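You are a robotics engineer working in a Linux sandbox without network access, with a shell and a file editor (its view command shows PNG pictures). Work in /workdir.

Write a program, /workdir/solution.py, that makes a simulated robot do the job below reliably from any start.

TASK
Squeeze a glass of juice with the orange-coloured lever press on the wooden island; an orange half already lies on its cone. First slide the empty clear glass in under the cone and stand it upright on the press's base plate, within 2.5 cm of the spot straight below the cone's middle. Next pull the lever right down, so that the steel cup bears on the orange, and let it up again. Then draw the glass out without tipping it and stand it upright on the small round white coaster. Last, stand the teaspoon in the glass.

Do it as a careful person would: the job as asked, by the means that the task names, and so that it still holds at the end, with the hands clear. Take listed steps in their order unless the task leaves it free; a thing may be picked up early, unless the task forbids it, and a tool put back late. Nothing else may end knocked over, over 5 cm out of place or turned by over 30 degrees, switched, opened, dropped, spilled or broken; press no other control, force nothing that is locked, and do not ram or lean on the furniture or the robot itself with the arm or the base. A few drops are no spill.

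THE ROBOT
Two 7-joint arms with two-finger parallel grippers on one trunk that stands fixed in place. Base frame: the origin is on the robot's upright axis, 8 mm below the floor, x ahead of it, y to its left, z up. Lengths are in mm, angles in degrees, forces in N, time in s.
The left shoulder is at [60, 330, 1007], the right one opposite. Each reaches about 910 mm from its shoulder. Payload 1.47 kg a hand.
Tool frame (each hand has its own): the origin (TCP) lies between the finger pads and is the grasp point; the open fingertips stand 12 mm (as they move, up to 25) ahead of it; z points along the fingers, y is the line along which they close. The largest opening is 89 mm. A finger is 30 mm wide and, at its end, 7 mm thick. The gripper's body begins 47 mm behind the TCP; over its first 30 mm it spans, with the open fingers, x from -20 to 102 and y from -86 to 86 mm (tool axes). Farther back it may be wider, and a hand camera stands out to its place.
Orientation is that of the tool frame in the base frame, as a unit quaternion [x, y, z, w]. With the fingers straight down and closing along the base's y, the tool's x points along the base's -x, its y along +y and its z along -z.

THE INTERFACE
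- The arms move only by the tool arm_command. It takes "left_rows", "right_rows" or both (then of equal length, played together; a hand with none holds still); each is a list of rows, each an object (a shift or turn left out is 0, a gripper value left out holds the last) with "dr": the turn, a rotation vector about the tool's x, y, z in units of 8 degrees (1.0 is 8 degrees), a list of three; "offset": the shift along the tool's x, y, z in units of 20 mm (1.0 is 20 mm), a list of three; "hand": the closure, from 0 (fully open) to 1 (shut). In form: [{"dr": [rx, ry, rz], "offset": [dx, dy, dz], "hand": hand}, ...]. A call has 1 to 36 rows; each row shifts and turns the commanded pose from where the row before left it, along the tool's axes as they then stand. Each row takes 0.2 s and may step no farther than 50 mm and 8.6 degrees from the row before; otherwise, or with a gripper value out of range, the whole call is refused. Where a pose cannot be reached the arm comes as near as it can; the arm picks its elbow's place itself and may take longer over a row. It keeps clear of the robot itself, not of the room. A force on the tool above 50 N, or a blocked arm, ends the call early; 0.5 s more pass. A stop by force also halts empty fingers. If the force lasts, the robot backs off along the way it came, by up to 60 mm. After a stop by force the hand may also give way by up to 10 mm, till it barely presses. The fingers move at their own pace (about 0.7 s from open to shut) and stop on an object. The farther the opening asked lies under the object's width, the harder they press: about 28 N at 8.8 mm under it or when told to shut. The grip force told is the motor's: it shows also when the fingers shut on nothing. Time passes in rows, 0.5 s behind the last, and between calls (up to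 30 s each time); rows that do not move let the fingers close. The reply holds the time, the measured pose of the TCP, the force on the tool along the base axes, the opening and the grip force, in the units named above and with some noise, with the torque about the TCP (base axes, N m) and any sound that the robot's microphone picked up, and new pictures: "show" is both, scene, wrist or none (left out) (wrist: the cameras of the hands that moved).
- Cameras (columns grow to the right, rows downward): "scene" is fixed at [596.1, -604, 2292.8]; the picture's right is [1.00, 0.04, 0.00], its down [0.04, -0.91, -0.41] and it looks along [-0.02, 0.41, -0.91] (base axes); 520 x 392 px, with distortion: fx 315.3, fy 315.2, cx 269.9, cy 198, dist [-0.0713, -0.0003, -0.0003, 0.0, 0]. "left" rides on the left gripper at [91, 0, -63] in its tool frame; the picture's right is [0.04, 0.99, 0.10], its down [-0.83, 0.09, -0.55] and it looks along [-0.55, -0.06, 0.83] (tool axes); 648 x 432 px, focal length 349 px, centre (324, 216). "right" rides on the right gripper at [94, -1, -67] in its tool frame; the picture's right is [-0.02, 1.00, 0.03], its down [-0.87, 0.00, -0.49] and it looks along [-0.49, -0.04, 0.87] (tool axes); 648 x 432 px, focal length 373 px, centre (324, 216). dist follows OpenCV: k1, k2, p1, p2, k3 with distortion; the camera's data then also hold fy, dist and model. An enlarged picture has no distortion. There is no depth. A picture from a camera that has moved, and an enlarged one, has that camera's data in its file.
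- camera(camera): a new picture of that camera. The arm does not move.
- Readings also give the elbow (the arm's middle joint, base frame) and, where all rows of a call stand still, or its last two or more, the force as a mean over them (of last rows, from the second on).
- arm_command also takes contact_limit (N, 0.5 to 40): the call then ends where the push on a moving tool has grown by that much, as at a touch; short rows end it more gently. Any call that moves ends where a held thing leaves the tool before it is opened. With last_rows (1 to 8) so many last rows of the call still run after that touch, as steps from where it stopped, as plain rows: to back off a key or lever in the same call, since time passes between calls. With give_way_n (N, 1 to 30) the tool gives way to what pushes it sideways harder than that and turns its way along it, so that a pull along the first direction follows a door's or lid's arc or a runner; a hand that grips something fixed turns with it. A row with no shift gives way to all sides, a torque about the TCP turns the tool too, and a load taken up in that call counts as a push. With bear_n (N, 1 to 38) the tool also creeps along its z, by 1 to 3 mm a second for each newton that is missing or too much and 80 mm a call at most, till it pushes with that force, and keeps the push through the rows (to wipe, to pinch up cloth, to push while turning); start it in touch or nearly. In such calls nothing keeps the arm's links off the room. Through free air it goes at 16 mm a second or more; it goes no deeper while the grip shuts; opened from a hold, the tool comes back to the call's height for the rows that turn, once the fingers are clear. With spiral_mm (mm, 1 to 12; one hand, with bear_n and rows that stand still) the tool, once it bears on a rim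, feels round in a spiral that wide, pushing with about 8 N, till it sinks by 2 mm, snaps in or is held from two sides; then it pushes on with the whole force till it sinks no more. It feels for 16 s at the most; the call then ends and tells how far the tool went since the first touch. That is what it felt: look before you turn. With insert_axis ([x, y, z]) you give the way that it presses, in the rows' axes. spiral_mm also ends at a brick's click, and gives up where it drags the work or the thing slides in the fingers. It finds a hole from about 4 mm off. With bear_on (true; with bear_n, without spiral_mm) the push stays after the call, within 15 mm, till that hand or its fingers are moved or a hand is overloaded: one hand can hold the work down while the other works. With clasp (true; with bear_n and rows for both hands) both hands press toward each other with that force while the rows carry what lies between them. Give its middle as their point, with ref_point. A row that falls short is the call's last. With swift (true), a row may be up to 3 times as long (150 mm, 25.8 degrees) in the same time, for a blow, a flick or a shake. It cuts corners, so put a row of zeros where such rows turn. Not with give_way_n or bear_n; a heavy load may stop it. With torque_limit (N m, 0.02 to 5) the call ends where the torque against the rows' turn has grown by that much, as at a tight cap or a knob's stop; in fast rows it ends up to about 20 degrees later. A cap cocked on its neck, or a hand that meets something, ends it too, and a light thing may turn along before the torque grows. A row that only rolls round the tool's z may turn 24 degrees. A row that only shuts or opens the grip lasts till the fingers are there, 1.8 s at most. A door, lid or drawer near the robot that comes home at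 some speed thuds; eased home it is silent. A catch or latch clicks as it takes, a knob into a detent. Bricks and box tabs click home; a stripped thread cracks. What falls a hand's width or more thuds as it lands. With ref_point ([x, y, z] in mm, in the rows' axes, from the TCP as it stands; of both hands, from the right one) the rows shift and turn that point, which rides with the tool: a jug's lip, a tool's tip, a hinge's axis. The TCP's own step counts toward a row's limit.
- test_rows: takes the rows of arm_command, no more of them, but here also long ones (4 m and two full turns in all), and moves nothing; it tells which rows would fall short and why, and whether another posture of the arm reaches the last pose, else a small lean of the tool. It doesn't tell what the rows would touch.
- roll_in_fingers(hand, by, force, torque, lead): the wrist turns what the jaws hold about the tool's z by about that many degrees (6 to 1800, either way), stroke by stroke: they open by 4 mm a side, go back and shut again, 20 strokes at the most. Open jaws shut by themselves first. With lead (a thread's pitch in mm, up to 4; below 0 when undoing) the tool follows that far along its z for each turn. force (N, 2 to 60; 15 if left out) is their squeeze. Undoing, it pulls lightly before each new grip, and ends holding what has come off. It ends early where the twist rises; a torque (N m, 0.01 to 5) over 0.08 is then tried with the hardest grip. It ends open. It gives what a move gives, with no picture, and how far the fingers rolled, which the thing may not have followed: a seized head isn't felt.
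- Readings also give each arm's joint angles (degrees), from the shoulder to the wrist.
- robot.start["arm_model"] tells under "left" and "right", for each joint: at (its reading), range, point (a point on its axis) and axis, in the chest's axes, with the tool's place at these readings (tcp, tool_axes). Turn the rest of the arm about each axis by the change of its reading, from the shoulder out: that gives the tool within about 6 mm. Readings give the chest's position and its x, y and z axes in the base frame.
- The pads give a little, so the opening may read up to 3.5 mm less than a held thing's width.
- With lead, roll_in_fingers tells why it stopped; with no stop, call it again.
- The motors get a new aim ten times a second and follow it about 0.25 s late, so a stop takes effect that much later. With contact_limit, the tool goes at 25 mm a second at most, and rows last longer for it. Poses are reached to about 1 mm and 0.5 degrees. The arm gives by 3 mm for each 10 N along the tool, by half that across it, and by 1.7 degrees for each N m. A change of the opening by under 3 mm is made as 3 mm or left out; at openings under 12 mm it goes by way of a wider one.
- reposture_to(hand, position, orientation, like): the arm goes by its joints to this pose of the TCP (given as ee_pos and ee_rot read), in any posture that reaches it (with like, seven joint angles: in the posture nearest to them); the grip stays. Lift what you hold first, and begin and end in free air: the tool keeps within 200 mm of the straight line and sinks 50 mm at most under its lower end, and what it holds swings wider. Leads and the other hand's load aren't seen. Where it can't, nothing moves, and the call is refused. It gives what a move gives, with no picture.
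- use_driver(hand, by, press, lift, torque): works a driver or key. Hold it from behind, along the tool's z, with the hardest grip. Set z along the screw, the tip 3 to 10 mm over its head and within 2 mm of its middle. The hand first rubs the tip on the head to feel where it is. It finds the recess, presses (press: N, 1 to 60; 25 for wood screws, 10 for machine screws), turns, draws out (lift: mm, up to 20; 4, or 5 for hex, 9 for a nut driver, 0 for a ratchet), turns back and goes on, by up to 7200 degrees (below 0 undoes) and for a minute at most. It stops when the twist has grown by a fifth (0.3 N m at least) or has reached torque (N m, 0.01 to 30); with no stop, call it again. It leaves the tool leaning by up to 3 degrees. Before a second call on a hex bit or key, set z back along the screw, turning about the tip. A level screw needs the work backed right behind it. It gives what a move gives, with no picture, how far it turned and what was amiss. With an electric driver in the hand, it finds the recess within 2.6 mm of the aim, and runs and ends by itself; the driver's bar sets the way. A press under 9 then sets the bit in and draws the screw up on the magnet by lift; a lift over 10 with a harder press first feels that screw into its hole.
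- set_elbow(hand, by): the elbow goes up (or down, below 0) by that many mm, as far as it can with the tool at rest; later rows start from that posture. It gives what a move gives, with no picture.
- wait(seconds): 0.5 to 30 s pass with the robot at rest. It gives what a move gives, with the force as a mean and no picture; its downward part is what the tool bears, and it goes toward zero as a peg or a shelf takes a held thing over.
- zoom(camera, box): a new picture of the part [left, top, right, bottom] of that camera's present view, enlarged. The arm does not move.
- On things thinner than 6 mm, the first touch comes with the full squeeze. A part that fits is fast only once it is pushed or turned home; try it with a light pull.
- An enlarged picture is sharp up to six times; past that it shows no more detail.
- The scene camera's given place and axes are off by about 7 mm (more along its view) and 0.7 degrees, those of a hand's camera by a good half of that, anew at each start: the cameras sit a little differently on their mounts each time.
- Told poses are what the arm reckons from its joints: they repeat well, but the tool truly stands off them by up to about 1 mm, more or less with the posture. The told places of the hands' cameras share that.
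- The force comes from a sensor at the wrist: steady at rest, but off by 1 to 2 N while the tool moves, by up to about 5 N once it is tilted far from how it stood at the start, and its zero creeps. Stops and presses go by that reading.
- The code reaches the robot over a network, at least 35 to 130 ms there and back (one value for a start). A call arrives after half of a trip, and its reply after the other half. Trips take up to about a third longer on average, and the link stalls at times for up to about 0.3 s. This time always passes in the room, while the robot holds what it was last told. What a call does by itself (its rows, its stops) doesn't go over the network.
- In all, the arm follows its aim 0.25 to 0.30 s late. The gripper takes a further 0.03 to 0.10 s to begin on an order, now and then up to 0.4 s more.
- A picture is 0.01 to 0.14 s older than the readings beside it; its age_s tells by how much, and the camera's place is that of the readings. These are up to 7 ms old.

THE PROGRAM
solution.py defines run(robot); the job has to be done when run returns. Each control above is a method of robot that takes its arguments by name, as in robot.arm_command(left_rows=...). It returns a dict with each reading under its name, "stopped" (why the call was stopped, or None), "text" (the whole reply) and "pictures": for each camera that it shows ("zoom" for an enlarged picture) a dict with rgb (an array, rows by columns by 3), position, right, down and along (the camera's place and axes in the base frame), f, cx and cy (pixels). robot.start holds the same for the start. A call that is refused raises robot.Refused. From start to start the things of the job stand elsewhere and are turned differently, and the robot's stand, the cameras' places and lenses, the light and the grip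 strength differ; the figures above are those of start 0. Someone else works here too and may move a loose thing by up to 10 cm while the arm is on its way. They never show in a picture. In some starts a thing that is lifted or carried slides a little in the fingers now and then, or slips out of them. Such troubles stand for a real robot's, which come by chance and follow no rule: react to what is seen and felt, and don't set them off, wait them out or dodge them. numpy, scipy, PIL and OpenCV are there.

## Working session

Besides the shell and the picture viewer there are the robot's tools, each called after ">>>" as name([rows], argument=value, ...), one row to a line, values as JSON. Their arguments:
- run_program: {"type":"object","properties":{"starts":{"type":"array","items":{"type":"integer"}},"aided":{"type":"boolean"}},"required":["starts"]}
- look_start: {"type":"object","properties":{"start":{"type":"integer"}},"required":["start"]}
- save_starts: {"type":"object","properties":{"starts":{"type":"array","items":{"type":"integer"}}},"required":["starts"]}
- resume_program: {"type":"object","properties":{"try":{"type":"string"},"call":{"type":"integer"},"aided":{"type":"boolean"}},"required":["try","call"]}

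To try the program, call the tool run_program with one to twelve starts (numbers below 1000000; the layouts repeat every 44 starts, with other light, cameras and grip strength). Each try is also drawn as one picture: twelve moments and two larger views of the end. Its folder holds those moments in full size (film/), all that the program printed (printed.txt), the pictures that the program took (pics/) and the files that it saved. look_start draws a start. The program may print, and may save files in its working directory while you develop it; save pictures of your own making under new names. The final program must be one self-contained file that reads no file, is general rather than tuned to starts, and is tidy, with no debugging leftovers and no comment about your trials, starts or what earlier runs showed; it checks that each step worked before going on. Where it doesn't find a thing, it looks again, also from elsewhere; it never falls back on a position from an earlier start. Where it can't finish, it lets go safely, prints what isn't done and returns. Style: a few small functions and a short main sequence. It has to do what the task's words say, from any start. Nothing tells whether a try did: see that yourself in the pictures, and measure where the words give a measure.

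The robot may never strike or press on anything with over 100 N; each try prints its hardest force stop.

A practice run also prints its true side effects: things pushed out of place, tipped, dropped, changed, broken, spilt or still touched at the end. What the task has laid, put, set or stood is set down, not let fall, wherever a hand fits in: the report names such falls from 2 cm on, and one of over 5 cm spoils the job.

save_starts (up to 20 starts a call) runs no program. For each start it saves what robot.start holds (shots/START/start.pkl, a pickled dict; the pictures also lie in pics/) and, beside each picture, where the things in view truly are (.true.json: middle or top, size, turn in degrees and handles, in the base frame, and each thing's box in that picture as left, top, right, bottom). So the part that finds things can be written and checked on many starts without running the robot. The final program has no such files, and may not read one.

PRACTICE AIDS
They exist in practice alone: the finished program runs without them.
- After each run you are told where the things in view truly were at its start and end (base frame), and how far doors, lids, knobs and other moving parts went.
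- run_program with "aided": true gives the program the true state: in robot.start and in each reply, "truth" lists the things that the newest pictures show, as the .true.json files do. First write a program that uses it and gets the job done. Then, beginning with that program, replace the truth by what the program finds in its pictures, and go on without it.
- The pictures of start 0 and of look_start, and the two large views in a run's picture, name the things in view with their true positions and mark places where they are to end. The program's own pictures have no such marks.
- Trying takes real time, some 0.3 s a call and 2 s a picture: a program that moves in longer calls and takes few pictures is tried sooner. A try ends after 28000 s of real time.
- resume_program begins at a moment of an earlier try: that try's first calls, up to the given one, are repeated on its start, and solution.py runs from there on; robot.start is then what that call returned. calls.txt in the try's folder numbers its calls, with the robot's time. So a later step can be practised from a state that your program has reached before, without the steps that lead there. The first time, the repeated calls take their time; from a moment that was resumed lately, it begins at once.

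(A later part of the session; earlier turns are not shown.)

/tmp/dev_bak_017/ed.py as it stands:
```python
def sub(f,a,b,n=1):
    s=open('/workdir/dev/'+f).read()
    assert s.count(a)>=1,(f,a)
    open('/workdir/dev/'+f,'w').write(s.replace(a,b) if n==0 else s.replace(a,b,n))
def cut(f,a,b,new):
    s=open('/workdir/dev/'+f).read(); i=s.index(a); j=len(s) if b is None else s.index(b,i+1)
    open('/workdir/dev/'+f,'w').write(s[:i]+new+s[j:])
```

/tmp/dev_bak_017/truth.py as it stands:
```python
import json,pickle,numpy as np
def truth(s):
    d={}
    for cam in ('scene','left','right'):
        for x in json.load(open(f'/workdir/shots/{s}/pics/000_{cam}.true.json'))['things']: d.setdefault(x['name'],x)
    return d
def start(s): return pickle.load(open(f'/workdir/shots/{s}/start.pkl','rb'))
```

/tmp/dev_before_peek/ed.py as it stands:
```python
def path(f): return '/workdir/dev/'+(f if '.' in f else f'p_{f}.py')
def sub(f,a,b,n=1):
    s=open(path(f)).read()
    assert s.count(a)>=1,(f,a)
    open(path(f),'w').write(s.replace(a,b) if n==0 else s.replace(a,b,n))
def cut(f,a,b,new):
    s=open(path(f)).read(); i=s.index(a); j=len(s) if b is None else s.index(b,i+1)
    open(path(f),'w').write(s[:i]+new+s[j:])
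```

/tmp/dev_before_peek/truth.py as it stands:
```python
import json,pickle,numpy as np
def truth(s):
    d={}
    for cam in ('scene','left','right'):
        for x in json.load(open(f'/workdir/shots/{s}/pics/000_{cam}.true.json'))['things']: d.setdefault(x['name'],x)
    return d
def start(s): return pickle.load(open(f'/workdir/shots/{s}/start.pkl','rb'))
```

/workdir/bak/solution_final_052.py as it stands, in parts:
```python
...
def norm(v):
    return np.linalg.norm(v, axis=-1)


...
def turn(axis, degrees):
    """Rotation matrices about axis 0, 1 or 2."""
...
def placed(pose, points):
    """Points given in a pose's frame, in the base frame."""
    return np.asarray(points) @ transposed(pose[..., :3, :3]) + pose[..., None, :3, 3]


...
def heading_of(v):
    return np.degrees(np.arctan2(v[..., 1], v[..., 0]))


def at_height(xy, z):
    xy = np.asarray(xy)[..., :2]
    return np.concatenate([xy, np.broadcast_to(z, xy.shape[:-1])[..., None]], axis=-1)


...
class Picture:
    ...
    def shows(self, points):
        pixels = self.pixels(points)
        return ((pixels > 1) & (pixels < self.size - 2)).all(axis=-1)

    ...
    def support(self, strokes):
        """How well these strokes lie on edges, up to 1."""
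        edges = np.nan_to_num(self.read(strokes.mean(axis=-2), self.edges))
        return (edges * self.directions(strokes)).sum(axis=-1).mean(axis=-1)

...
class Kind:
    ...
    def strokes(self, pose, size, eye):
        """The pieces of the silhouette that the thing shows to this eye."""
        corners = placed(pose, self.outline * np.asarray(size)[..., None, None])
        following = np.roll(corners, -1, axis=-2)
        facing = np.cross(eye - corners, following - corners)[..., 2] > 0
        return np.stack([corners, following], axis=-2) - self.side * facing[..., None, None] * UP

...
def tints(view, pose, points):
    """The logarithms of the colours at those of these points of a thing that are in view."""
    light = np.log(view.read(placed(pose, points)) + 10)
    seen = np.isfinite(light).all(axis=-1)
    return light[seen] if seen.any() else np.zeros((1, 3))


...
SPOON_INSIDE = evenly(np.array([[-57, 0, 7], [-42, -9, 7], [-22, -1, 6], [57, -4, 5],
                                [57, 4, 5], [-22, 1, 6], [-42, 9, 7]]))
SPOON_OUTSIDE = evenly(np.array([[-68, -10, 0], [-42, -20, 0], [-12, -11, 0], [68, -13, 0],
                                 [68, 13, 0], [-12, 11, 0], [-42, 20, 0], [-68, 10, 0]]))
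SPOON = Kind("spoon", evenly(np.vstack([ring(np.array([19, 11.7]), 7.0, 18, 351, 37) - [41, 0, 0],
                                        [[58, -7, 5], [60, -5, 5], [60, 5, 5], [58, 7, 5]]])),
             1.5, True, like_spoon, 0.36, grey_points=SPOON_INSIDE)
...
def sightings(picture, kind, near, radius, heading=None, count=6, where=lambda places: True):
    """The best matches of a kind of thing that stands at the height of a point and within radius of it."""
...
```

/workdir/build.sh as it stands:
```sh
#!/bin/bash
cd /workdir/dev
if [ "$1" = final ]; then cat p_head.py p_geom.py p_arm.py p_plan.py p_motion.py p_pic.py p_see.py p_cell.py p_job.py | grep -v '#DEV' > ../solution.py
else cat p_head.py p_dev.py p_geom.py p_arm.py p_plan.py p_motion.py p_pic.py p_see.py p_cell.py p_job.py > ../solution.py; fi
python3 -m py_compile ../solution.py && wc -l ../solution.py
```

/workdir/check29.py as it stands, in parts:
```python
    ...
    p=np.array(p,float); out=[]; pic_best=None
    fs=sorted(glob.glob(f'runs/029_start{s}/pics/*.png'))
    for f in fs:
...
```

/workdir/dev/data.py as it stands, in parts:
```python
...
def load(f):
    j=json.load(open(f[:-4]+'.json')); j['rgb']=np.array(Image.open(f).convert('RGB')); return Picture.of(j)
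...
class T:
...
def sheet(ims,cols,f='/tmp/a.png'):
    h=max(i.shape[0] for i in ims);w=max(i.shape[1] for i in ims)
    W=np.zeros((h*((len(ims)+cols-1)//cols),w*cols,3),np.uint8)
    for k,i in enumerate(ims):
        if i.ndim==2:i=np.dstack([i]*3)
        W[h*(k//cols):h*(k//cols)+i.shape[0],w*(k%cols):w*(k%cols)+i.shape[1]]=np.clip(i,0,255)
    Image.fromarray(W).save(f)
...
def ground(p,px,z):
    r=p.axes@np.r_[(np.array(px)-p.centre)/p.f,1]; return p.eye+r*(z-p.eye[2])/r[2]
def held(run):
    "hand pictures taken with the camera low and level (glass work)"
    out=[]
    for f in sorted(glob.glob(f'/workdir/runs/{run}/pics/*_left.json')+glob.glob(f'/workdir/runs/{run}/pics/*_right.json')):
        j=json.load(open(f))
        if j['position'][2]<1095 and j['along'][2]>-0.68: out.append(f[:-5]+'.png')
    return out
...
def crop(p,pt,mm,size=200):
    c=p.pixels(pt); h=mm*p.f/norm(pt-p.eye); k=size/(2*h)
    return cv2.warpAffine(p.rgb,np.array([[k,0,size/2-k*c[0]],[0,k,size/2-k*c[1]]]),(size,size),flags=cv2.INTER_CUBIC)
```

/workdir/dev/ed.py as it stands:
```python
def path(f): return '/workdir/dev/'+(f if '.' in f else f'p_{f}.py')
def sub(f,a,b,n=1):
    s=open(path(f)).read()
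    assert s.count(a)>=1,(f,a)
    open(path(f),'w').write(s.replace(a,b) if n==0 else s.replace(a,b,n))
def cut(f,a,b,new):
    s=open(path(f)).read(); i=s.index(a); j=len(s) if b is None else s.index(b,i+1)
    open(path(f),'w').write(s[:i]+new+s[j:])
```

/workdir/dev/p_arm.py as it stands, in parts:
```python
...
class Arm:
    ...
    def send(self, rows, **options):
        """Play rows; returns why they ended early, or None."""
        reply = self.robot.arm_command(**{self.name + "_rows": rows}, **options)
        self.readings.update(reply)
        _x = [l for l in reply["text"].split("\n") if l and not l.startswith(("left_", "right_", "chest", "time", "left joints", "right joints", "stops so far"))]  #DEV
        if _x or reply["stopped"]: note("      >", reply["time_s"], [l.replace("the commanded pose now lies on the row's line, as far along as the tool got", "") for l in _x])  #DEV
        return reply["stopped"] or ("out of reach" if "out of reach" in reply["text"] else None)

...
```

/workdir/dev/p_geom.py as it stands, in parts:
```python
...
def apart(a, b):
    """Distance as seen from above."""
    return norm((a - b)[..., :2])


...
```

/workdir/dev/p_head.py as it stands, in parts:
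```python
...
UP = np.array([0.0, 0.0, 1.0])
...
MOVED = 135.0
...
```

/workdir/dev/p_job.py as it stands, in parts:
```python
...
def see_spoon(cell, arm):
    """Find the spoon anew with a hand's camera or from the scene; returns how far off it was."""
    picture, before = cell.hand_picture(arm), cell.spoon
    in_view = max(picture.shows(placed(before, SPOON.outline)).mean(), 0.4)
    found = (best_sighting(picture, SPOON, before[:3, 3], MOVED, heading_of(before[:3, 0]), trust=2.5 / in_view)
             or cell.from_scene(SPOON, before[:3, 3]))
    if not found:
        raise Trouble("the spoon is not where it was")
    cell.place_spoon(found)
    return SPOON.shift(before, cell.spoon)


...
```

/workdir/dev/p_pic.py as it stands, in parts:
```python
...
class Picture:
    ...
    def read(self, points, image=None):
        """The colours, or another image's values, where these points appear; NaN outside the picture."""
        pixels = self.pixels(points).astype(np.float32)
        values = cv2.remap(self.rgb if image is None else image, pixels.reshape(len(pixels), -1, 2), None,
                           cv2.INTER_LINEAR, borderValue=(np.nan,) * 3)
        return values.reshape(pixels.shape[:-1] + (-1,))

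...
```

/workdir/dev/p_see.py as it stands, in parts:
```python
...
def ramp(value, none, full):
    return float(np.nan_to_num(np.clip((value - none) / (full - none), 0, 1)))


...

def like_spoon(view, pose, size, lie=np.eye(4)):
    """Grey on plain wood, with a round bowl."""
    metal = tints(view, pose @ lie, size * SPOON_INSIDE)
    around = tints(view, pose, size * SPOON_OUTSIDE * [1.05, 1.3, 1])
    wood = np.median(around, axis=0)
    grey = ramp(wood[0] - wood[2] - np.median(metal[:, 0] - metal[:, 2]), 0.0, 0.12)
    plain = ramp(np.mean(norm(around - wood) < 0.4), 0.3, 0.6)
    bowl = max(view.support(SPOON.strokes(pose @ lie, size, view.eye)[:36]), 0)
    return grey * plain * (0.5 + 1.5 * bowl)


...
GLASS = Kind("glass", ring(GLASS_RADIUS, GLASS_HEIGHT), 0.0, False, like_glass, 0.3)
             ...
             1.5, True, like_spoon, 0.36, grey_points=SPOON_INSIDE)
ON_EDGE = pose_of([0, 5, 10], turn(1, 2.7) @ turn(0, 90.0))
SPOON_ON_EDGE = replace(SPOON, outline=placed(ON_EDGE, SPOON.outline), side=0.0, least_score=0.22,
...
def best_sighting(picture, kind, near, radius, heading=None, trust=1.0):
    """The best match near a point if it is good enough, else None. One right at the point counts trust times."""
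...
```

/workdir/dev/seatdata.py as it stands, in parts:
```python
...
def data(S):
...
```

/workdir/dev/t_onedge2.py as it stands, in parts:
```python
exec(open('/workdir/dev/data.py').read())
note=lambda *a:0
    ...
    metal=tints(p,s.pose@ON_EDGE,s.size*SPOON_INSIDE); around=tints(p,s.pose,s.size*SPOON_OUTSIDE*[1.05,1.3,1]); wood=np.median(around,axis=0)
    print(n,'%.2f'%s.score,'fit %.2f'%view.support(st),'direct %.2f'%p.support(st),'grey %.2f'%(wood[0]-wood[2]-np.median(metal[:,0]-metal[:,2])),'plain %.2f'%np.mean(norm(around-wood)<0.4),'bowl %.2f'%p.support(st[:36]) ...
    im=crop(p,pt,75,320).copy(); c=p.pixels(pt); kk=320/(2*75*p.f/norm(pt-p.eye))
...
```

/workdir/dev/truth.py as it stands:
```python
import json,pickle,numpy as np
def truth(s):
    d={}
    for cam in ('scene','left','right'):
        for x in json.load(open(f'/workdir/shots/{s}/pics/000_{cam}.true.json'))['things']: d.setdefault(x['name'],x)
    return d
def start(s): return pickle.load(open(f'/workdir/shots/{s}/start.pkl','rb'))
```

```bash
cd /workdir && export OMP_NUM_THREADS=1 && cat > check.py <<'E'
exec(open('/workdir/dev/data.py').read())
note=lambda *a:0
run=sys.argv[1]; tl=[]; ends=[]
for d in sorted(glob.glob(f'/workdir/runs/{run}_start*')):
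    s=int(d.split('start')[-1]); out=[]; last=None
    t={x['name']:x for f in glob.glob(f'/workdir/shots/{s}/pics/*.true.json') for x in (lambda j:j if isinstance(j,list) else j['things'])(json.load(open(f)))} if 0 else None
    p=np.array(eval(open('/workdir/spots.txt').read())[s],float)
    fs=sorted(glob.glob(d+'/pics/*.png'),key=lambda f:int(os.path.basename(f).split('_')[0]))
    for f in fs:
        if 'left' in f or 'right' in f:
            pic=load(f)
            if 95<apart(pic.eye,p)<230 and pic.eye[2]<p[2]+260:
                g=best_sighting(pic,GLASS,p,40.0)
                if g and pic.eye[2]>p[2]+190: out.append(f"{os.path.basename(f).split('_')[0]}:{apart(g.place,p):.1f}({g.score:.2f})"); last=pic
    print(s,*out)
    im=crop(last,p+50*UP,110,210).copy() if last else np.zeros((210,210,3)); cv2.putText(im,str(s),(4,16),0,0.5,(255,255,255)); tl.append(im)
    im=np.array(Image.open(fs[-1]).convert('RGB')); h,w=im.shape[:2]; im=cv2.resize(im[int(h*.22):int(h*.78),int(w*.25):int(w*.75)],(210,210),interpolation=cv2.INTER_AREA); tl.append(im)
sheet(tl,6,'/workdir/pics/m_check.png')
E
echo "{188:(733,-268,910),189:(585,303,927),190:(691,-336,925),191:(652,-535,923),192:(669,132,920),193:(658,308,923),194:(711,215,920),195:(635,-460,924),196:(663,253,928),197:(478,189,927),198:(696,282,913),199:(649,-306,915)}" > spots.txt; python3 check.py 052
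```

```text
188 242:3.7(0.40)
189 146:9.3(0.62) 242:7.1(0.55)
190 168:6.6(0.65) 261:8.5(0.56)
191 116:10.5(0.59) 207:11.3(0.59)
192 125:12.2(0.54) 229:12.1(0.54)
193 124:5.0(0.63) 219:7.3(0.57)
194 160:6.8(0.60) 247:7.0(0.59)
195 153:10.7(0.53) 250:10.9(0.51)
196 124:5.4(0.57) 221:5.3(0.52)
197 133:18.4(0.53) 228:17.3(0.50)
198 127:17.2(0.61) 221:6.6(0.50)
199 119:4.8(0.65) 210:5.8(0.58)
```

View /workdir/pics/m_check.png

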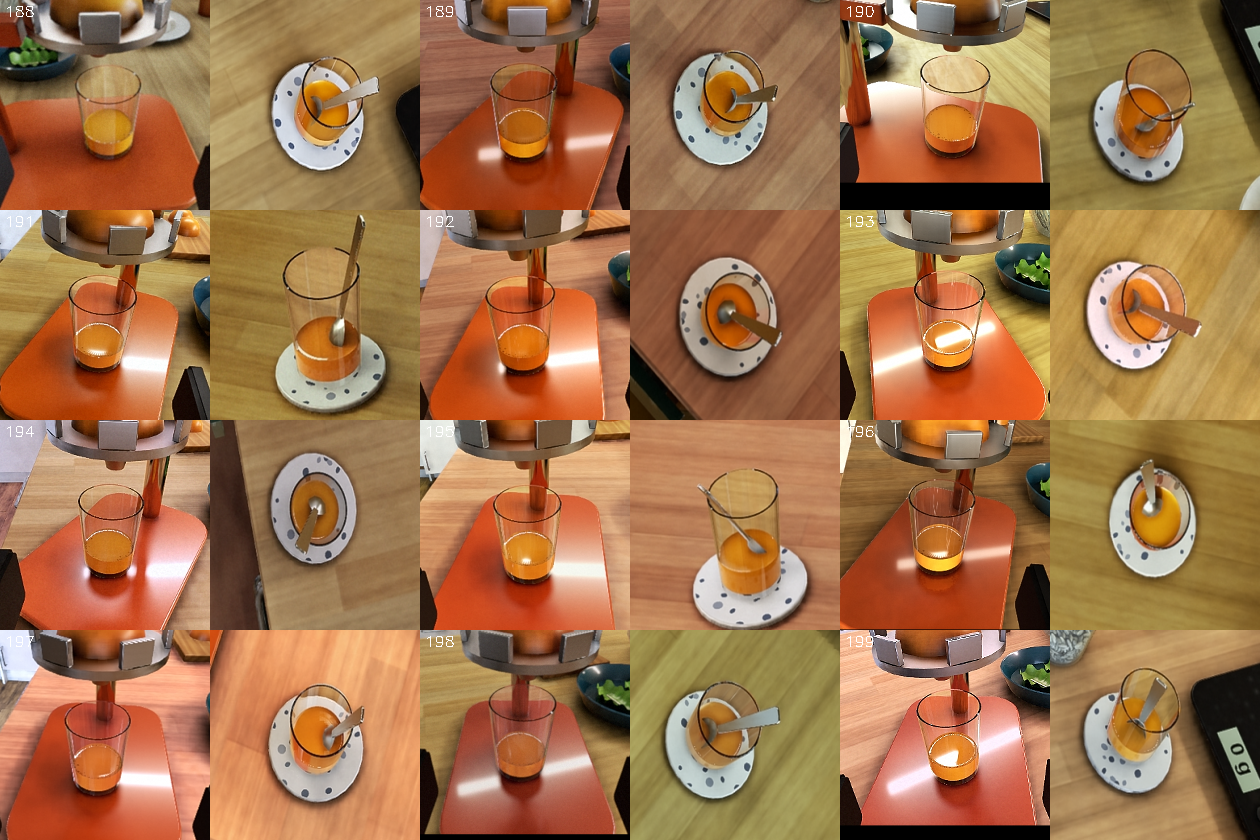

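```bash
cd /workdir && export OMP_NUM_THREADS=1 && cat > /tmp/v2.py <<'E'
exec(open('/workdir/dev/data.py').read())
ims=[]
for s,k in ((188,4),(189,4),(197,8),(194,8)):
    fs=sorted(glob.glob(f'/workdir/runs/052_start{s}/pics/*_right.png'),key=lambda f:int(os.path.basename(f).split('_')[0]))
    for f in fs[-k:]:
        im=cv2.resize(np.array(Image.open(f).convert('RGB')),(300,200),interpolation=cv2.INTER_AREA); cv2.putText(im,f'{s} '+os.path.basename(f)[:-10],(4,16),0,0.5,(255,255,255)); ims.append(im)
sheet(ims,4,'/workdir/pics/v2.png')
E
python3 /tmp/v2.py
```

```text
(no output)
```

View /workdir/pics/v2.png

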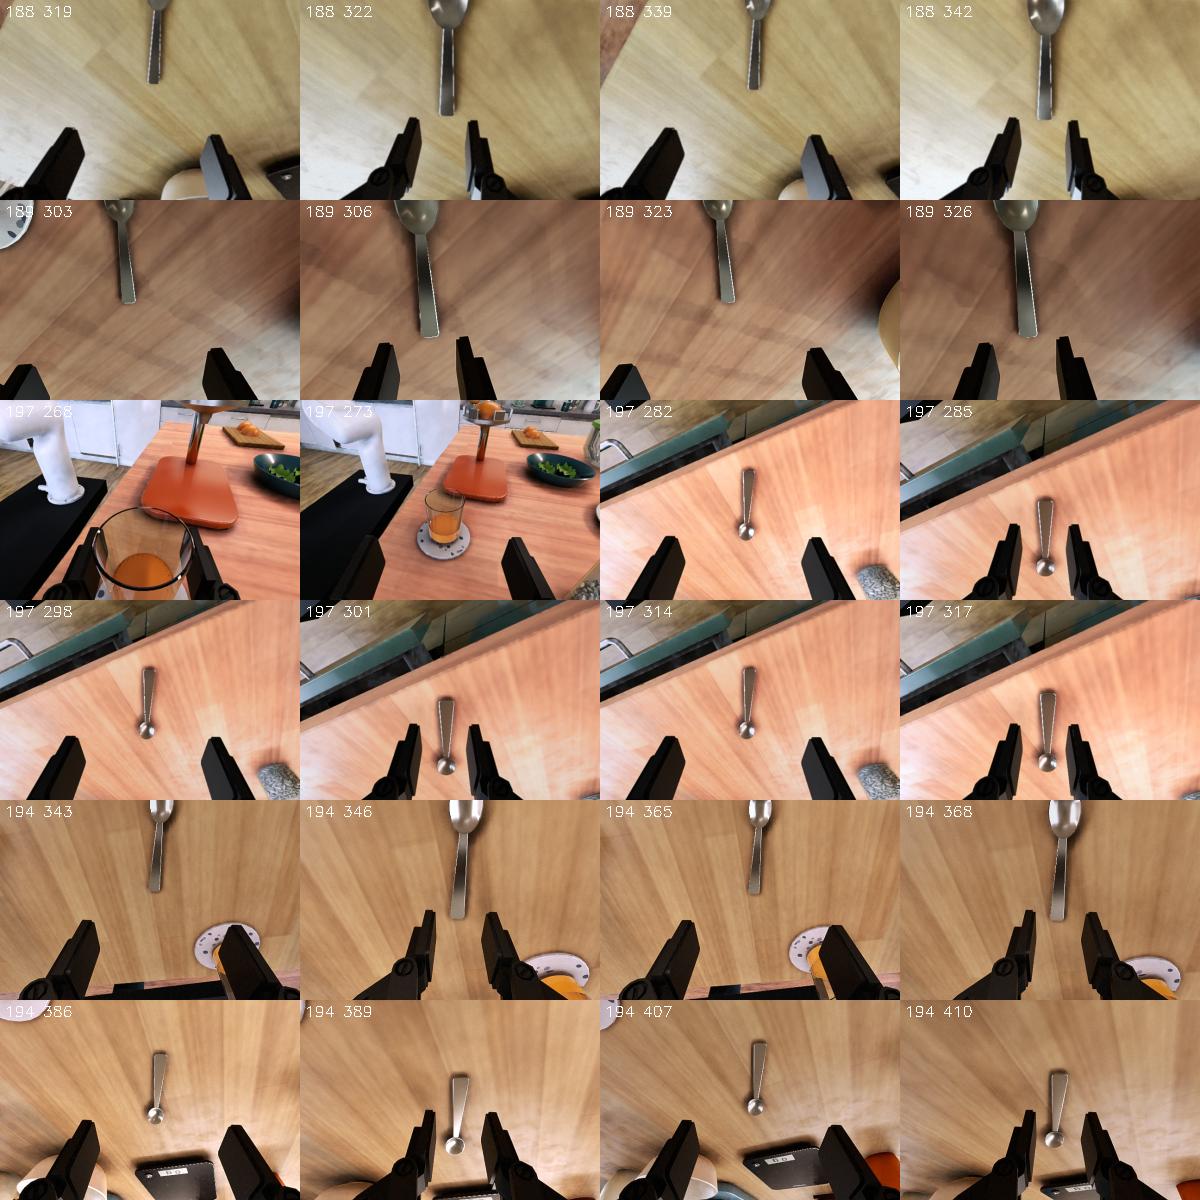

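```bash
cd /workdir && python3 - <<'E'
import glob
import numpy as np
ok=[]
for f in sorted(glob.glob('runs/0[2-5]*/log.txt')):
    L=open(f).read().split('\n')
    for i,l in enumerate(L):
        if l.startswith('   touch'):
            g=[m for m in L[i+1:i+4] if m.startswith('   grip')]
            if not g: continue
            w=float(g[0].split()[1])
            if w<3 or w>20: print(f.split('/')[1],l.strip(),'|',g[0].strip())
            else: ok.append(float(l.split()[1]))
print(len(ok),np.percentile(ok,[0,5,50,95,100]))
E
tail -42 runs/052_start188/calls.txt | tr '\n' ';' | sed 's/arm_command/a/g'; echo; tail -45 runs/052_start189/calls.txt | tr '\n' ';'| sed 's/arm_command/a/g'
```

```text
024_start62 touch 0.3 [-0.9 -0.3  0.9] | grip 0.0 22.4 [-0.9 -0.4  1.8]
028_start71 touch 1.6 [ 0.  -0.3  1.2] | grip 0.0 17.0 [-0.1 -0.2  2.9]
028_start73 touch 1.6 [ 0.3 -0.2  0.6] | grip 0.0 22.4 [ 0.  -0.1  3.7]
044_start1075 touch 9.1 [-1.6  1.4  1. ] | grip 0.0 22.6 [-0.6 -0.2 -0.1]
044_start1075 touch 10.3 [-1.6  0.6  0.7] | grip 0.0 22.2 [-0.7  0.   0.1]
044_start1075 touch 9.0 [-0.5  0.2  0.2] | grip 0.0 22.7 [-0.7  0.1 -0.2]
044_start1075 touch 8.9 [-1.   0.7  0.6] | grip 0.0 20.2 [-0.7  0.3 -0.2]
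045_start1075 touch 9.2 [-1.2  0.6  0.5] | grip 0.0 22.5 [-0.8 -0.2 -0.1]
103 [-1.7  -0.6   0.1   1.49  2.2 ]
287 361.5 s a;288 361.5 s camera;289 363.7 s a;290 365.5 s a;291 366.3 s a;292 367.6 s a;293 369.4 s a;294 371.2 s a;295 372.6 s a;296 376.0 s a;297 377.0 s wait;298 377.1 s camera;299 377.2 s zoom;300 378.3 s zoom;301 378.7 s zoom;302 378.9 s zoom;303 383.6 s a;304 383.6 s camera;305 385.7 s a;306 386.9 s a;307 386.9 s camera;308 389.1 s a;309 391.0 s a;310 391.8 s a;311 393.1 s a;312 395.3 s a;313 398.3 s a;314 398.4 s zoom;315 401.1 s a;316 401.2 s zoom;317 407.5 s a;318 408.7 s a;319 410.5 s a;320 411.8 s a;321 413.6 s a;322 418.7 s a;323 419.7 s wait;324 419.8 s camera;325 419.9 s zoom;326 421.3 s zoom;327 421.5 s zoom;328 421.7 s zoom;
270 353.6 s a;271 353.7 s camera;272 355.8 s a;273 357.1 s a;274 357.1 s camera;275 359.3 s a;276 361.6 s a;277 362.4 s a;278 363.8 s a;279 365.3 s a;280 367.1 s a;281 368.5 s a;282 374.0 s a;283 375.1 s wait;284 375.2 s camera;285 375.3 s zoom;286 376.7 s zoom;287 377.0 s zoom;288 377.2 s zoom;289 385.3 s a;290 385.4 s camera;291 387.5 s a;292 388.7 s a;293 388.8 s camera;294 391.0 s a;295 393.0 s a;296 393.8 s a;297 395.3 s a;298 397.3 s a;299 400.3 s a;300 400.4 s zoom;301 403.4 s a;302 403.5 s zoom;303 410.1 s a;304 411.3 s a;305 413.3 s a;306 414.7 s a;307 416.1 s a;308 422.7 s a;309 423.8 s wait;310 423.9 s camera;311 424.0 s zoom;312 425.3 s zoom;313 425.6 s zoom;314 425.8 s zoom;
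```

```bash
cd /workdir; cat > solution.py <<'E'
def show(t, s):
    print(t, *[s.get("right_" + k) for k in ("ee_pos", "force", "width", "finger_force")], s.get("stopped"))
def run(robot):
    show("start", robot.start); print(robot.start["right_ee_rot"])
    robot.camera(camera="right")
    show("shut", robot.arm_command(right_rows=[{"hand": 1.0}, {}]))
    robot.camera(camera="right")
    show("wait", robot.wait(seconds=1.0))
    robot.camera(camera="right")
E
```

```text
(no output)
```

>>> resume_program(try="052_start188", call=291)

```text
start 188: the program ran to its end; ended at 369 s after 5 calls; force stops 0; side effects: teaspoon is still touched; picture: runs/053_start188/film.png
truly, at the start (base frame, mm): juice glass middle [331.0, -538.0, 935.0], turned 180.0 degrees; citrus press cup stand top [733.0, -268.0, 910.0], turned 133.0 degrees; citrus press lever middle [818.0, -232.0, 1406.0], turned to -0.0 degrees (shut 0.0, open 85.0); coaster middle [506.0, -713.0, 895.0], turned 162.0 degrees; teaspoon middle [205.0, -676.0, 895.0], turned 92.0 degrees; juice glass top [331.0, -538.0, 901.0], turned 180.0 degrees; citrus press cup middle [737.0, -264.0, 1185.0], slid to 0.0 (shut 0.0, open 78.0); orange half middle [733.0, -268.0, 1082.0], turned 63.0 degrees
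truly, at the end (base frame, mm): juice glass middle [503.0, -715.0, 941.0], turned -166.0 degrees; citrus press cup stand top [733.0, -268.0, 910.0], turned 133.0 degrees; citrus press lever middle [818.0, -232.0, 1406.0], turned to -0.0 degrees (shut 0.0, open 85.0); coaster middle [506.0, -713.0, 895.0], turned 162.0 degrees; teaspoon middle [200.0, -677.0, 895.0], turned 95.0 degrees; juice glass top [503.0, -715.0, 907.0], turned -166.0 degrees; utensil drawer middle [144.0, -813.0, 737.0], slid to 31.7 (shut 0.0, open 360.0); prep bowl middle [315.0, -957.0, 928.0], turned 46.0 degrees; kitchen scale middle [562.0, -919.0, 901.0], turned -134.0 degrees; cream jug middle [162.0, -1151.0, 942.0], turned -114.0 degrees; wrap drawer middle [158.0, -827.0, 506.0], slid to 0.0 (shut 0.0, open 360.0); rice beaker middle [614.0, -560.0, 942.0], turned 9.0 degrees
truly, parts that move: citrus press lever turns from 0 (shut) to 85 (open) degrees: -0 at the start, -0 to 85 on the way, -0 at the end; citrus press cup slides from 0 (shut) to 78 (open) mm: 0 at the start, 0 to 77 on the way, 0 at the end; cutlery drawer slides from 0 (shut) to 360 (open) mm: 32.1 at the start, 32.1 to 32.1 on the way, 32.1 at the end; utensil drawer slides from 0 (shut) to 360 (open) mm: 31.7 at the start, 31.7 to 31.7 on the way, 31.7 at the end; spice drawer slides from 0 (shut) to 360 (open) mm: 0 at the start, 0 to 0 on the way, 0 at the end; wrap drawer slides from 0 (shut) to 360 (open) mm: 0 at the start, 0 to 0 on the way, 0 at the end
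start [206.8, -720.9, 918.4] [-0.1, -0.4, -0.5] 35.7 0.1 None
[0.693, 0.72, -0.016, 0.013]
shut [207.8, -720.5, 921.6] [-0.2, -0.1, 0.4] 0.0 21.8 stopped in row 2 (right hand): the held thing left the tool; the commanded pose is now the measured one
wait [207.8, -720.5, 921.6] [0.2, -0.2, 0.2] 0.0 22.3 None
```

```bash
cd /workdir && cp bak/solution_final_052.py solution.py; export OMP_NUM_THREADS=1; cat > dev/t_near2.py <<'E'
exec(open('/workdir/dev/data.py').read())
import pickle
note=lambda *a:0
rows=[]
for d in sorted(glob.glob('/workdir/runs/0[2-5]*_start*'))[int(sys.argv[1])::2]:
    if d.split('/')[-1][:3] not in ('027','028','029','036','044','045','046','047','052'): continue
    js=sorted(glob.glob(d+'/pics/*_right.json')+glob.glob(d+'/pics/*_left.json'),key=lambda f:int(os.path.basename(f).split('_')[0]))
    J=[json.load(open(f)) for f in js]
    for i in range(1,len(js)):
        a,b=np.array(J[i-1]['position']),np.array(J[i]['position'])
        if J[i]['along'][2]<-0.72 and abs(a[2]-b[2]-55)<8 and apart(a,b)<40 and b[2]<1080:
            z=b[2]-124
            p=load(js[i][:-5]+'.png'); near=at_height(b+ 90*np.r_[p.axes[:2,2]/norm(p.axes[:2,2]),0],z)
            k=replace(SPOON,likeness=lambda v,pose,s:0.5+1.5*max(v.support(SPOON.strokes(pose,s,v.eye)[:36]),0),size_leeway=0.15); h=heading_of(p.axes[:,2])
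            ss=[s for hh in (h,h+180) for s in sightings(p,k,near-47*turn(2,hh)[:,0],22.,hh,2)]
            if not ss: continue
            s=max(ss,key=lambda s:s.score)
            metal=tints(p,s.pose,s.size*SPOON_INSIDE); around=tints(p,s.pose,s.size*SPOON_OUTSIDE*[1.05,1.3,1]); wood=np.median(around,axis=0)
            inv=max(p.shows(placed(s.pose,SPOON.outline)).mean(),.4)
            print(d.split('/')[-1],os.path.basename(js[i])[:4],'%.2f'%s.score,'grey %.2f'%(wood[0]-wood[2]-np.median(metal[:,0]-metal[:,2])),'dark %.2f'%(wood[0]-np.median(metal[:,0])),'plain %.2f'%np.mean(norm(around-wood)<0.4),'inview %.2f'%inv,flush=True)
E
timeout 550 python3 dev/t_near2.py 0 > /tmp/n0.txt & timeout 550 python3 dev/t_near2.py 1 > /tmp/n1.txt; wait; cat /tmp/n0.txt /tmp/n1.txt > /tmp/n.txt; wc -l /tmp/n.txt; sort -k5 -n /tmp/n.txt | head -12; echo; sort -k9 -n /tmp/n.txt | head -4; grep start197 /tmp/n.txt
```

```text
134 /tmp/n.txt
036_start148 282_ 0.11 grey -0.08 dark 0.12 plain 1.00 inview 0.93
052_start197 301_ 0.64 grey 0.03 dark 0.67 plain 0.97 inview 1.00
052_start197 317_ 0.62 grey 0.03 dark 0.66 plain 0.94 inview 1.00
046_start1080 316_ 0.16 grey 0.04 dark 0.24 plain 0.70 inview 1.00
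052_start197 285_ 0.56 grey 0.04 dark 0.68 plain 0.97 inview 1.00
028_start71 307_ 0.38 grey 0.11 dark 0.66 plain 0.89 inview 0.94
046_start1091 310_ 0.14 grey 0.12 dark 0.00 plain 0.94 inview 0.97
036_start143 348_ 0.21 grey 0.23 dark 0.99 plain 0.63 inview 0.86
045_start1012 309_ 0.57 grey 0.24 dark -0.04 plain 0.92 inview 1.00
027_start61 235_ 0.20 grey 0.25 dark 0.66 plain 0.71 inview 0.67
027_start60 229_ 0.87 grey 0.27 dark 0.12 plain 1.00 inview 1.00
046_start1085 344_ 0.22 grey 0.27 dark 0.49 plain 1.00 inview 0.78

046_start1007 322_ 0.15 grey 0.28 dark -0.10 plain 0.42 inview 1.00
044_start1075 408_ 0.16 grey 0.63 dark 1.52 plain 0.53 inview 1.00
028_start66 229_ 0.34 grey 1.31 dark 0.36 plain 0.63 inview 0.75
036_start143 348_ 0.21 grey 0.23 dark 0.99 plain 0.63 inview 0.86
052_start197 285_ 0.56 grey 0.04 dark 0.68 plain 0.97 inview 1.00
052_start197 301_ 0.64 grey 0.03 dark 0.67 plain 0.97 inview 1.00
052_start197 317_ 0.62 grey 0.03 dark 0.66 plain 0.94 inview 1.00
```

```bash
cd /workdir && export OMP_NUM_THREADS=1 && python3 - <<'E'
exec(open('dev/ed.py').read())
sub('see','"""Grey on plain wood, with a round bowl."""','"""Grey, or at least dark, on plain wood, with a round bowl."""')
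sub('see','''    plain = ramp(np.mean(norm(around - wood) < 0.4), 0.3, 0.6)
''','''    dark = ramp(wood[0] - np.median(metal[:, 0]), 0.2, 0.5)
    plain = ramp(np.mean(norm(around - wood) < 0.4), 0.3, 0.6)
''')
sub('see','return grey * plain * (0.5 + 1.5 * bowl)','return max(grey, 0.45 * dark) * plain * (0.5 + 1.5 * bowl)')
E
cat > /tmp/v3.py <<'E'
exec(open('/workdir/dev/data.py').read())
ims=[]
fs=sorted(glob.glob(f'/workdir/runs/052_start195/pics/*_right.png'),key=lambda f:int(os.path.basename(f).split('_')[0]))
fs=[f for f in fs if 262<int(os.path.basename(f).split('_')[0]) and json.load(open(f[:-4]+'.json'))['along'][2]>-0.68]
print(len(fs))
for f in fs[-24:]:
    im=cv2.resize(np.array(Image.open(f).convert('RGB')),(210,140),interpolation=cv2.INTER_AREA); cv2.putText(im,os.path.basename(f)[:-10],(4,16),0,0.5,(255,255,255)); ims.append(im)
sheet(ims,6,'/workdir/pics/v3.png')
E
python3 /tmp/v3.py
```

```text
41
```

View /workdir/pics/v3.png

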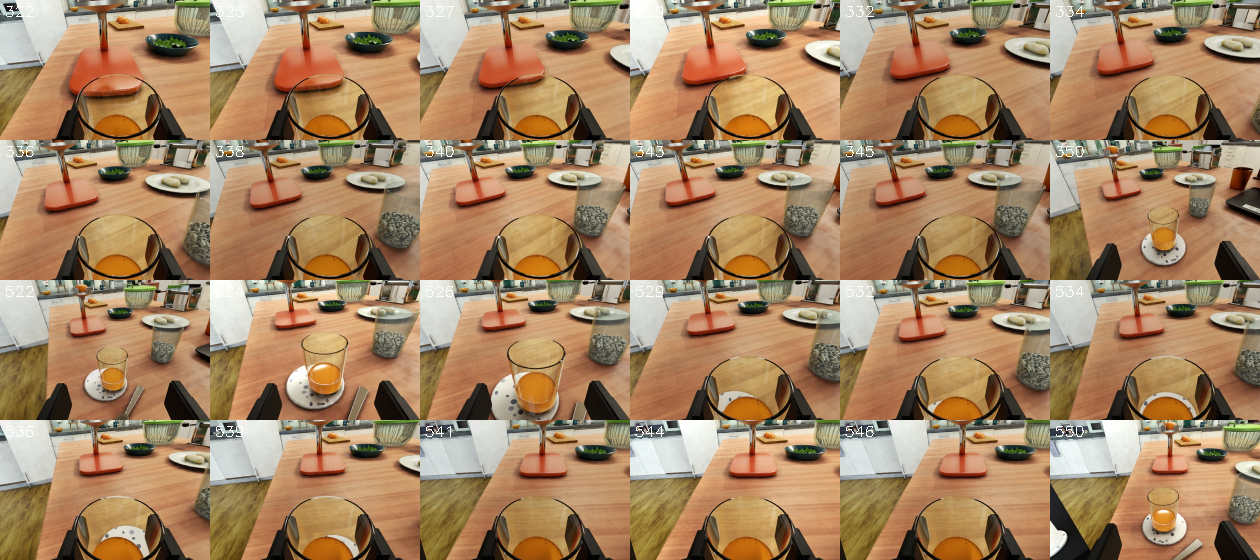

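```bash
cd /workdir && export OMP_NUM_THREADS=1 && cat > /tmp/v4.py <<'E'
exec(open('/workdir/dev/data.py').read())
ims=[]
num=lambda f:int(os.path.basename(f).split('_')[0])
fs=sorted(glob.glob(f'/workdir/runs/052_start195/pics/*.png'),key=num)
pt=np.array([304,-740,915.]); lastz=0
for f in fs:
    if num(f)<=350 or 521<num(f)<551: continue
    if 'right' in f or 'left' in f:
        im=cv2.resize(np.array(Image.open(f).convert('RGB')),(210,140),interpolation=cv2.INTER_AREA); j=json.load(open(f[:-4]+'.json')); print(num(f),np.round(j['position']),np.round(j['along'],2).tolist(),end='; ')
    elif 'zoom' in f and os.path.exists(f.replace('%d_zoom'%num(f),'%d_scene'%(num(f)-3))):
        im=crop(load(f),pt,130,210)[35:175].copy()
    else: continue
    cv2.putText(im,os.path.basename(f)[:5],(4,16),0,0.5,(255,255,255)); ims.append(im)
sheet(ims,6,'/workdir/pics/v4.png')
E
python3 /tmp/v4.py
```

```text
360 [ 207. -894. 1121.] [-0.0, -0.35, -0.94]; 363 [ 197. -952. 1070.] [-0.01, -0.35, -0.94]; 383 [ 126. -987. 1088.] [0.12, 0.46, -0.88]; 386 [ 123. -995. 1034.] [0.12, 0.46, -0.88]; 405 [  75. -951. 1086.] [0.28, 0.42, -0.87]; 408 [  74. -957. 1030.] [0.27, 0.42, -0.86]; 427 [  -4. -856. 1157.] [0.65, 0.22, -0.73]; 453 [ 253. -810. 1259.] [0.64, 0.22, -0.73]; 458 [ 373. -788. 1261.] [0.61, 0.29, -0.74]; 462 [ 182. -882. 1262.] [0.66, 0.13, -0.74]; 466 [ 224. -670. 1254.] [0.56, 0.41, -0.72]; 471 [  36. -790. 1263.] [0.6, 0.31, -0.74]; 475 [ 306. -727. 1116.] [-0.03, -0.23, -0.97]; 478 [ 300. -710. 1042.] [-0.0, -0.26, -0.97]; 496 [  69. -764. 1157.] [0.7, 0.05, -0.71]; 500 [ 211. -798. 1123.] [0.32, 0.21, -0.92]; 503 [ 248. -760. 1073.] [0.34, 0.09, -0.94]; 561 [ 269. -758. 1127.] [0.0, 0.05, -1.0]; 564 [ 304. -762. 1060.] [0.01, 0.05, -1.0]; 587 [ 296. -867. 1088.] [-0.48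, 0.08, -0.88]; 590 [ 297. -873. 1033.] [-0.48, 0.08, -0.88]; 
```

View /workdir/pics/v4.png

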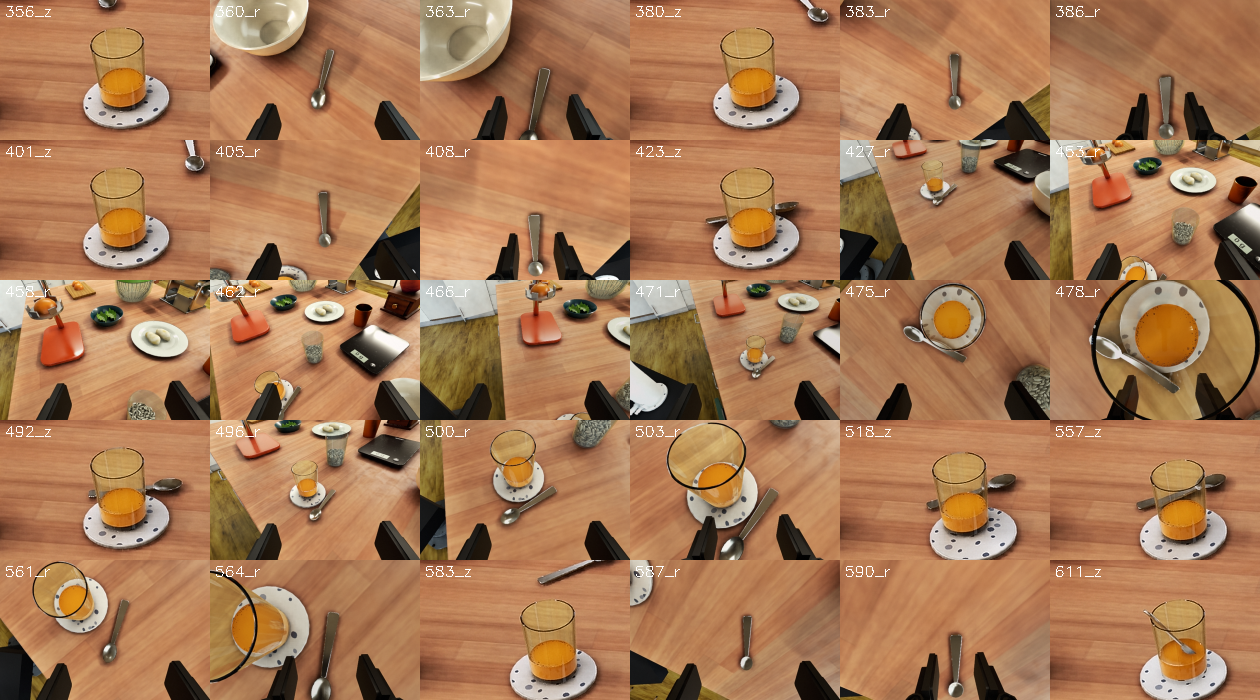

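```bash
cd /workdir && export OMP_NUM_THREADS=1 && cat > dev/t_dark.py <<'E'
exec(open('/workdir/dev/data.py').read())
note=lambda *a:0; cv2.setNumThreads(1)
num=lambda f:int(os.path.basename(f).split('_')[0])
for d in sorted(glob.glob('/workdir/runs/052_start*')+glob.glob('/workdir/runs/047_start*'))[int(sys.argv[1])::2]:
    n=int(d.split('start')[-1]); t=T(n); true=false=0
    for f in sorted(glob.glob(d+'/pics/*zoom.png'),key=num)[2:17]:
        p=load(f); mid=ground(p,p.size/2,t.table+45); mid[2]=t.table
        if mid[0]<-100: continue
        for s in sightings(p,SPOON,mid,175.,count=4):
            if apart(s.place,t.spoon_mid)<90: true=max(true,s.score)
            else: false=max(false,s.score)
    print(n,'%.2f/%.2f'%(true,false),end='; ',flush=True)
E
timeout 560 python3 dev/t_dark.py 0 > /tmp/d0.txt 2>&1 & timeout 560 python3 dev/t_dark.py 1 > /tmp/d1.txt 2>&1; wait; cat /tmp/d0.txt /tmp/d1.txt | tail -c 900
```

```text
176 0.75/0.30; 178 0.63/0.33; 180 0.80/0.31; 182 0.52/0.24; 184 0.78/0.39; 186 0.58/0.26; 188 0.52/0.34; 190 0.59/0.39; 192 0.51/0.35; 194 0.47/0.29; 196 0.59/0.37; 198 0.79/0.26; 177 0.58/0.29; 179 0.57/0.35; 181 0.89/0.30; 183 0.84/0.31; 185 0.46/0.36; 187 0.57/0.25; 189 0.40/0.24; 191 0.87/0.31; 193 0.72/0.30; 195 0.60/0.24; 197 0.60/0.23; 199 0.76/0.31; 
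```

```bash
cd /workdir && export OMP_NUM_THREADS=1 && python3 - <<'E'
exec(open('dev/ed.py').read())
sub('see','"""Grey, or at least dark, on plain wood, with a round bowl."""','"""Grey on plain wood, with a round bowl; mere darkness may stand in for a share of the grey."""')
sub('see','def like_spoon(view, pose, size, lie=np.eye(4)):','def like_spoon(view, pose, size, lie=np.eye(4), dark_share=0.0):')
sub('see','0.45 * dark','dark_share * dark')
sub('see','ON_EDGE = pose_of','EXPECTED_SPOON = replace(SPOON, likeness=partial(like_spoon, dark_share=0.45))\nON_EDGE = pose_of')
sub('job','''    found = (best_sighting(picture, SPOON, before[:3, 3], MOVED, heading_of(before[:3, 0]), trust=2.5 / in_view)''','''    found = (best_sighting(picture, EXPECTED_SPOON, before[:3, 3], MOVED, heading_of(before[:3, 0]), 2.5 / in_view)''')
E
timeout 560 python3 dev/t_dark.py 0 > /tmp/d0.txt 2>&1 & timeout 560 python3 dev/t_dark.py 1 > /tmp/d1.txt 2>&1; wait; cat /tmp/d0.txt /tmp/d1.txt | tail -c 900
```

```text
176 0.75/0.30; 178 0.63/0.33; 180 0.80/0.31; 182 0.52/0.24; 184 0.78/0.39; 186 0.58/0.26; 188 0.52/0.34; 190 0.59/0.39; 192 0.51/0.35; 194 0.47/0.29; 196 0.59/0.37; 198 0.79/0.26; 177 0.58/0.29; 179 0.57/0.35; 181 0.89/0.30; 183 0.84/0.31; 185 0.46/0.36; 187 0.57/0.25; 189 0.40/0.24; 191 0.87/0.31; 193 0.72/0.30; 195 0.60/0.24; 197 0.60/0.23; 199 0.76/0.31; 
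```

```bash
cd /workdir && python3 - <<'E'
exec(open('dev/ed.py').read())
sub('see','"""Grey on plain wood, with a round bowl; mere darkness may stand in for a share of the grey."""','"""Grey, or at least dark, on plain wood, with a round bowl."""')
sub('see',', dark_share=0.0):','):')
sub('see','dark_share * dark','0.45 * dark')
sub('see','EXPECTED_SPOON = replace(SPOON, likeness=partial(like_spoon, dark_share=0.45))\n','')
sub('job','''EXPECTED_SPOON, before[:3, 3], MOVED, heading_of(before[:3, 0]), 2.5 / in_view)''','''SPOON, before[:3, 3], MOVED, heading_of(before[:3, 0]), trust=2.5 / in_view)''')
E
./build.sh final && diff solution.py bak/solution_final_052.py; grep -c "note(\|#DEV\|draw_map\|_Cell0" solution.py; awk 'length>120{print FNR}' solution.py; cp solution.py bak/solution_final_054.py
```

```text
1681 ../solution.py
876c876
<     """Grey, or at least dark, on plain wood, with a round bowl."""
---
>     """Grey on plain wood, with a round bowl."""
881d880
<     dark = ramp(wood[0] - np.median(metal[:, 0]), 0.2, 0.5)
884c883
<     return max(grey, 0.45 * dark) * plain * (0.5 + 1.5 * bowl)
---
>     return grey * plain * (0.5 + 1.5 * bowl)
0
```

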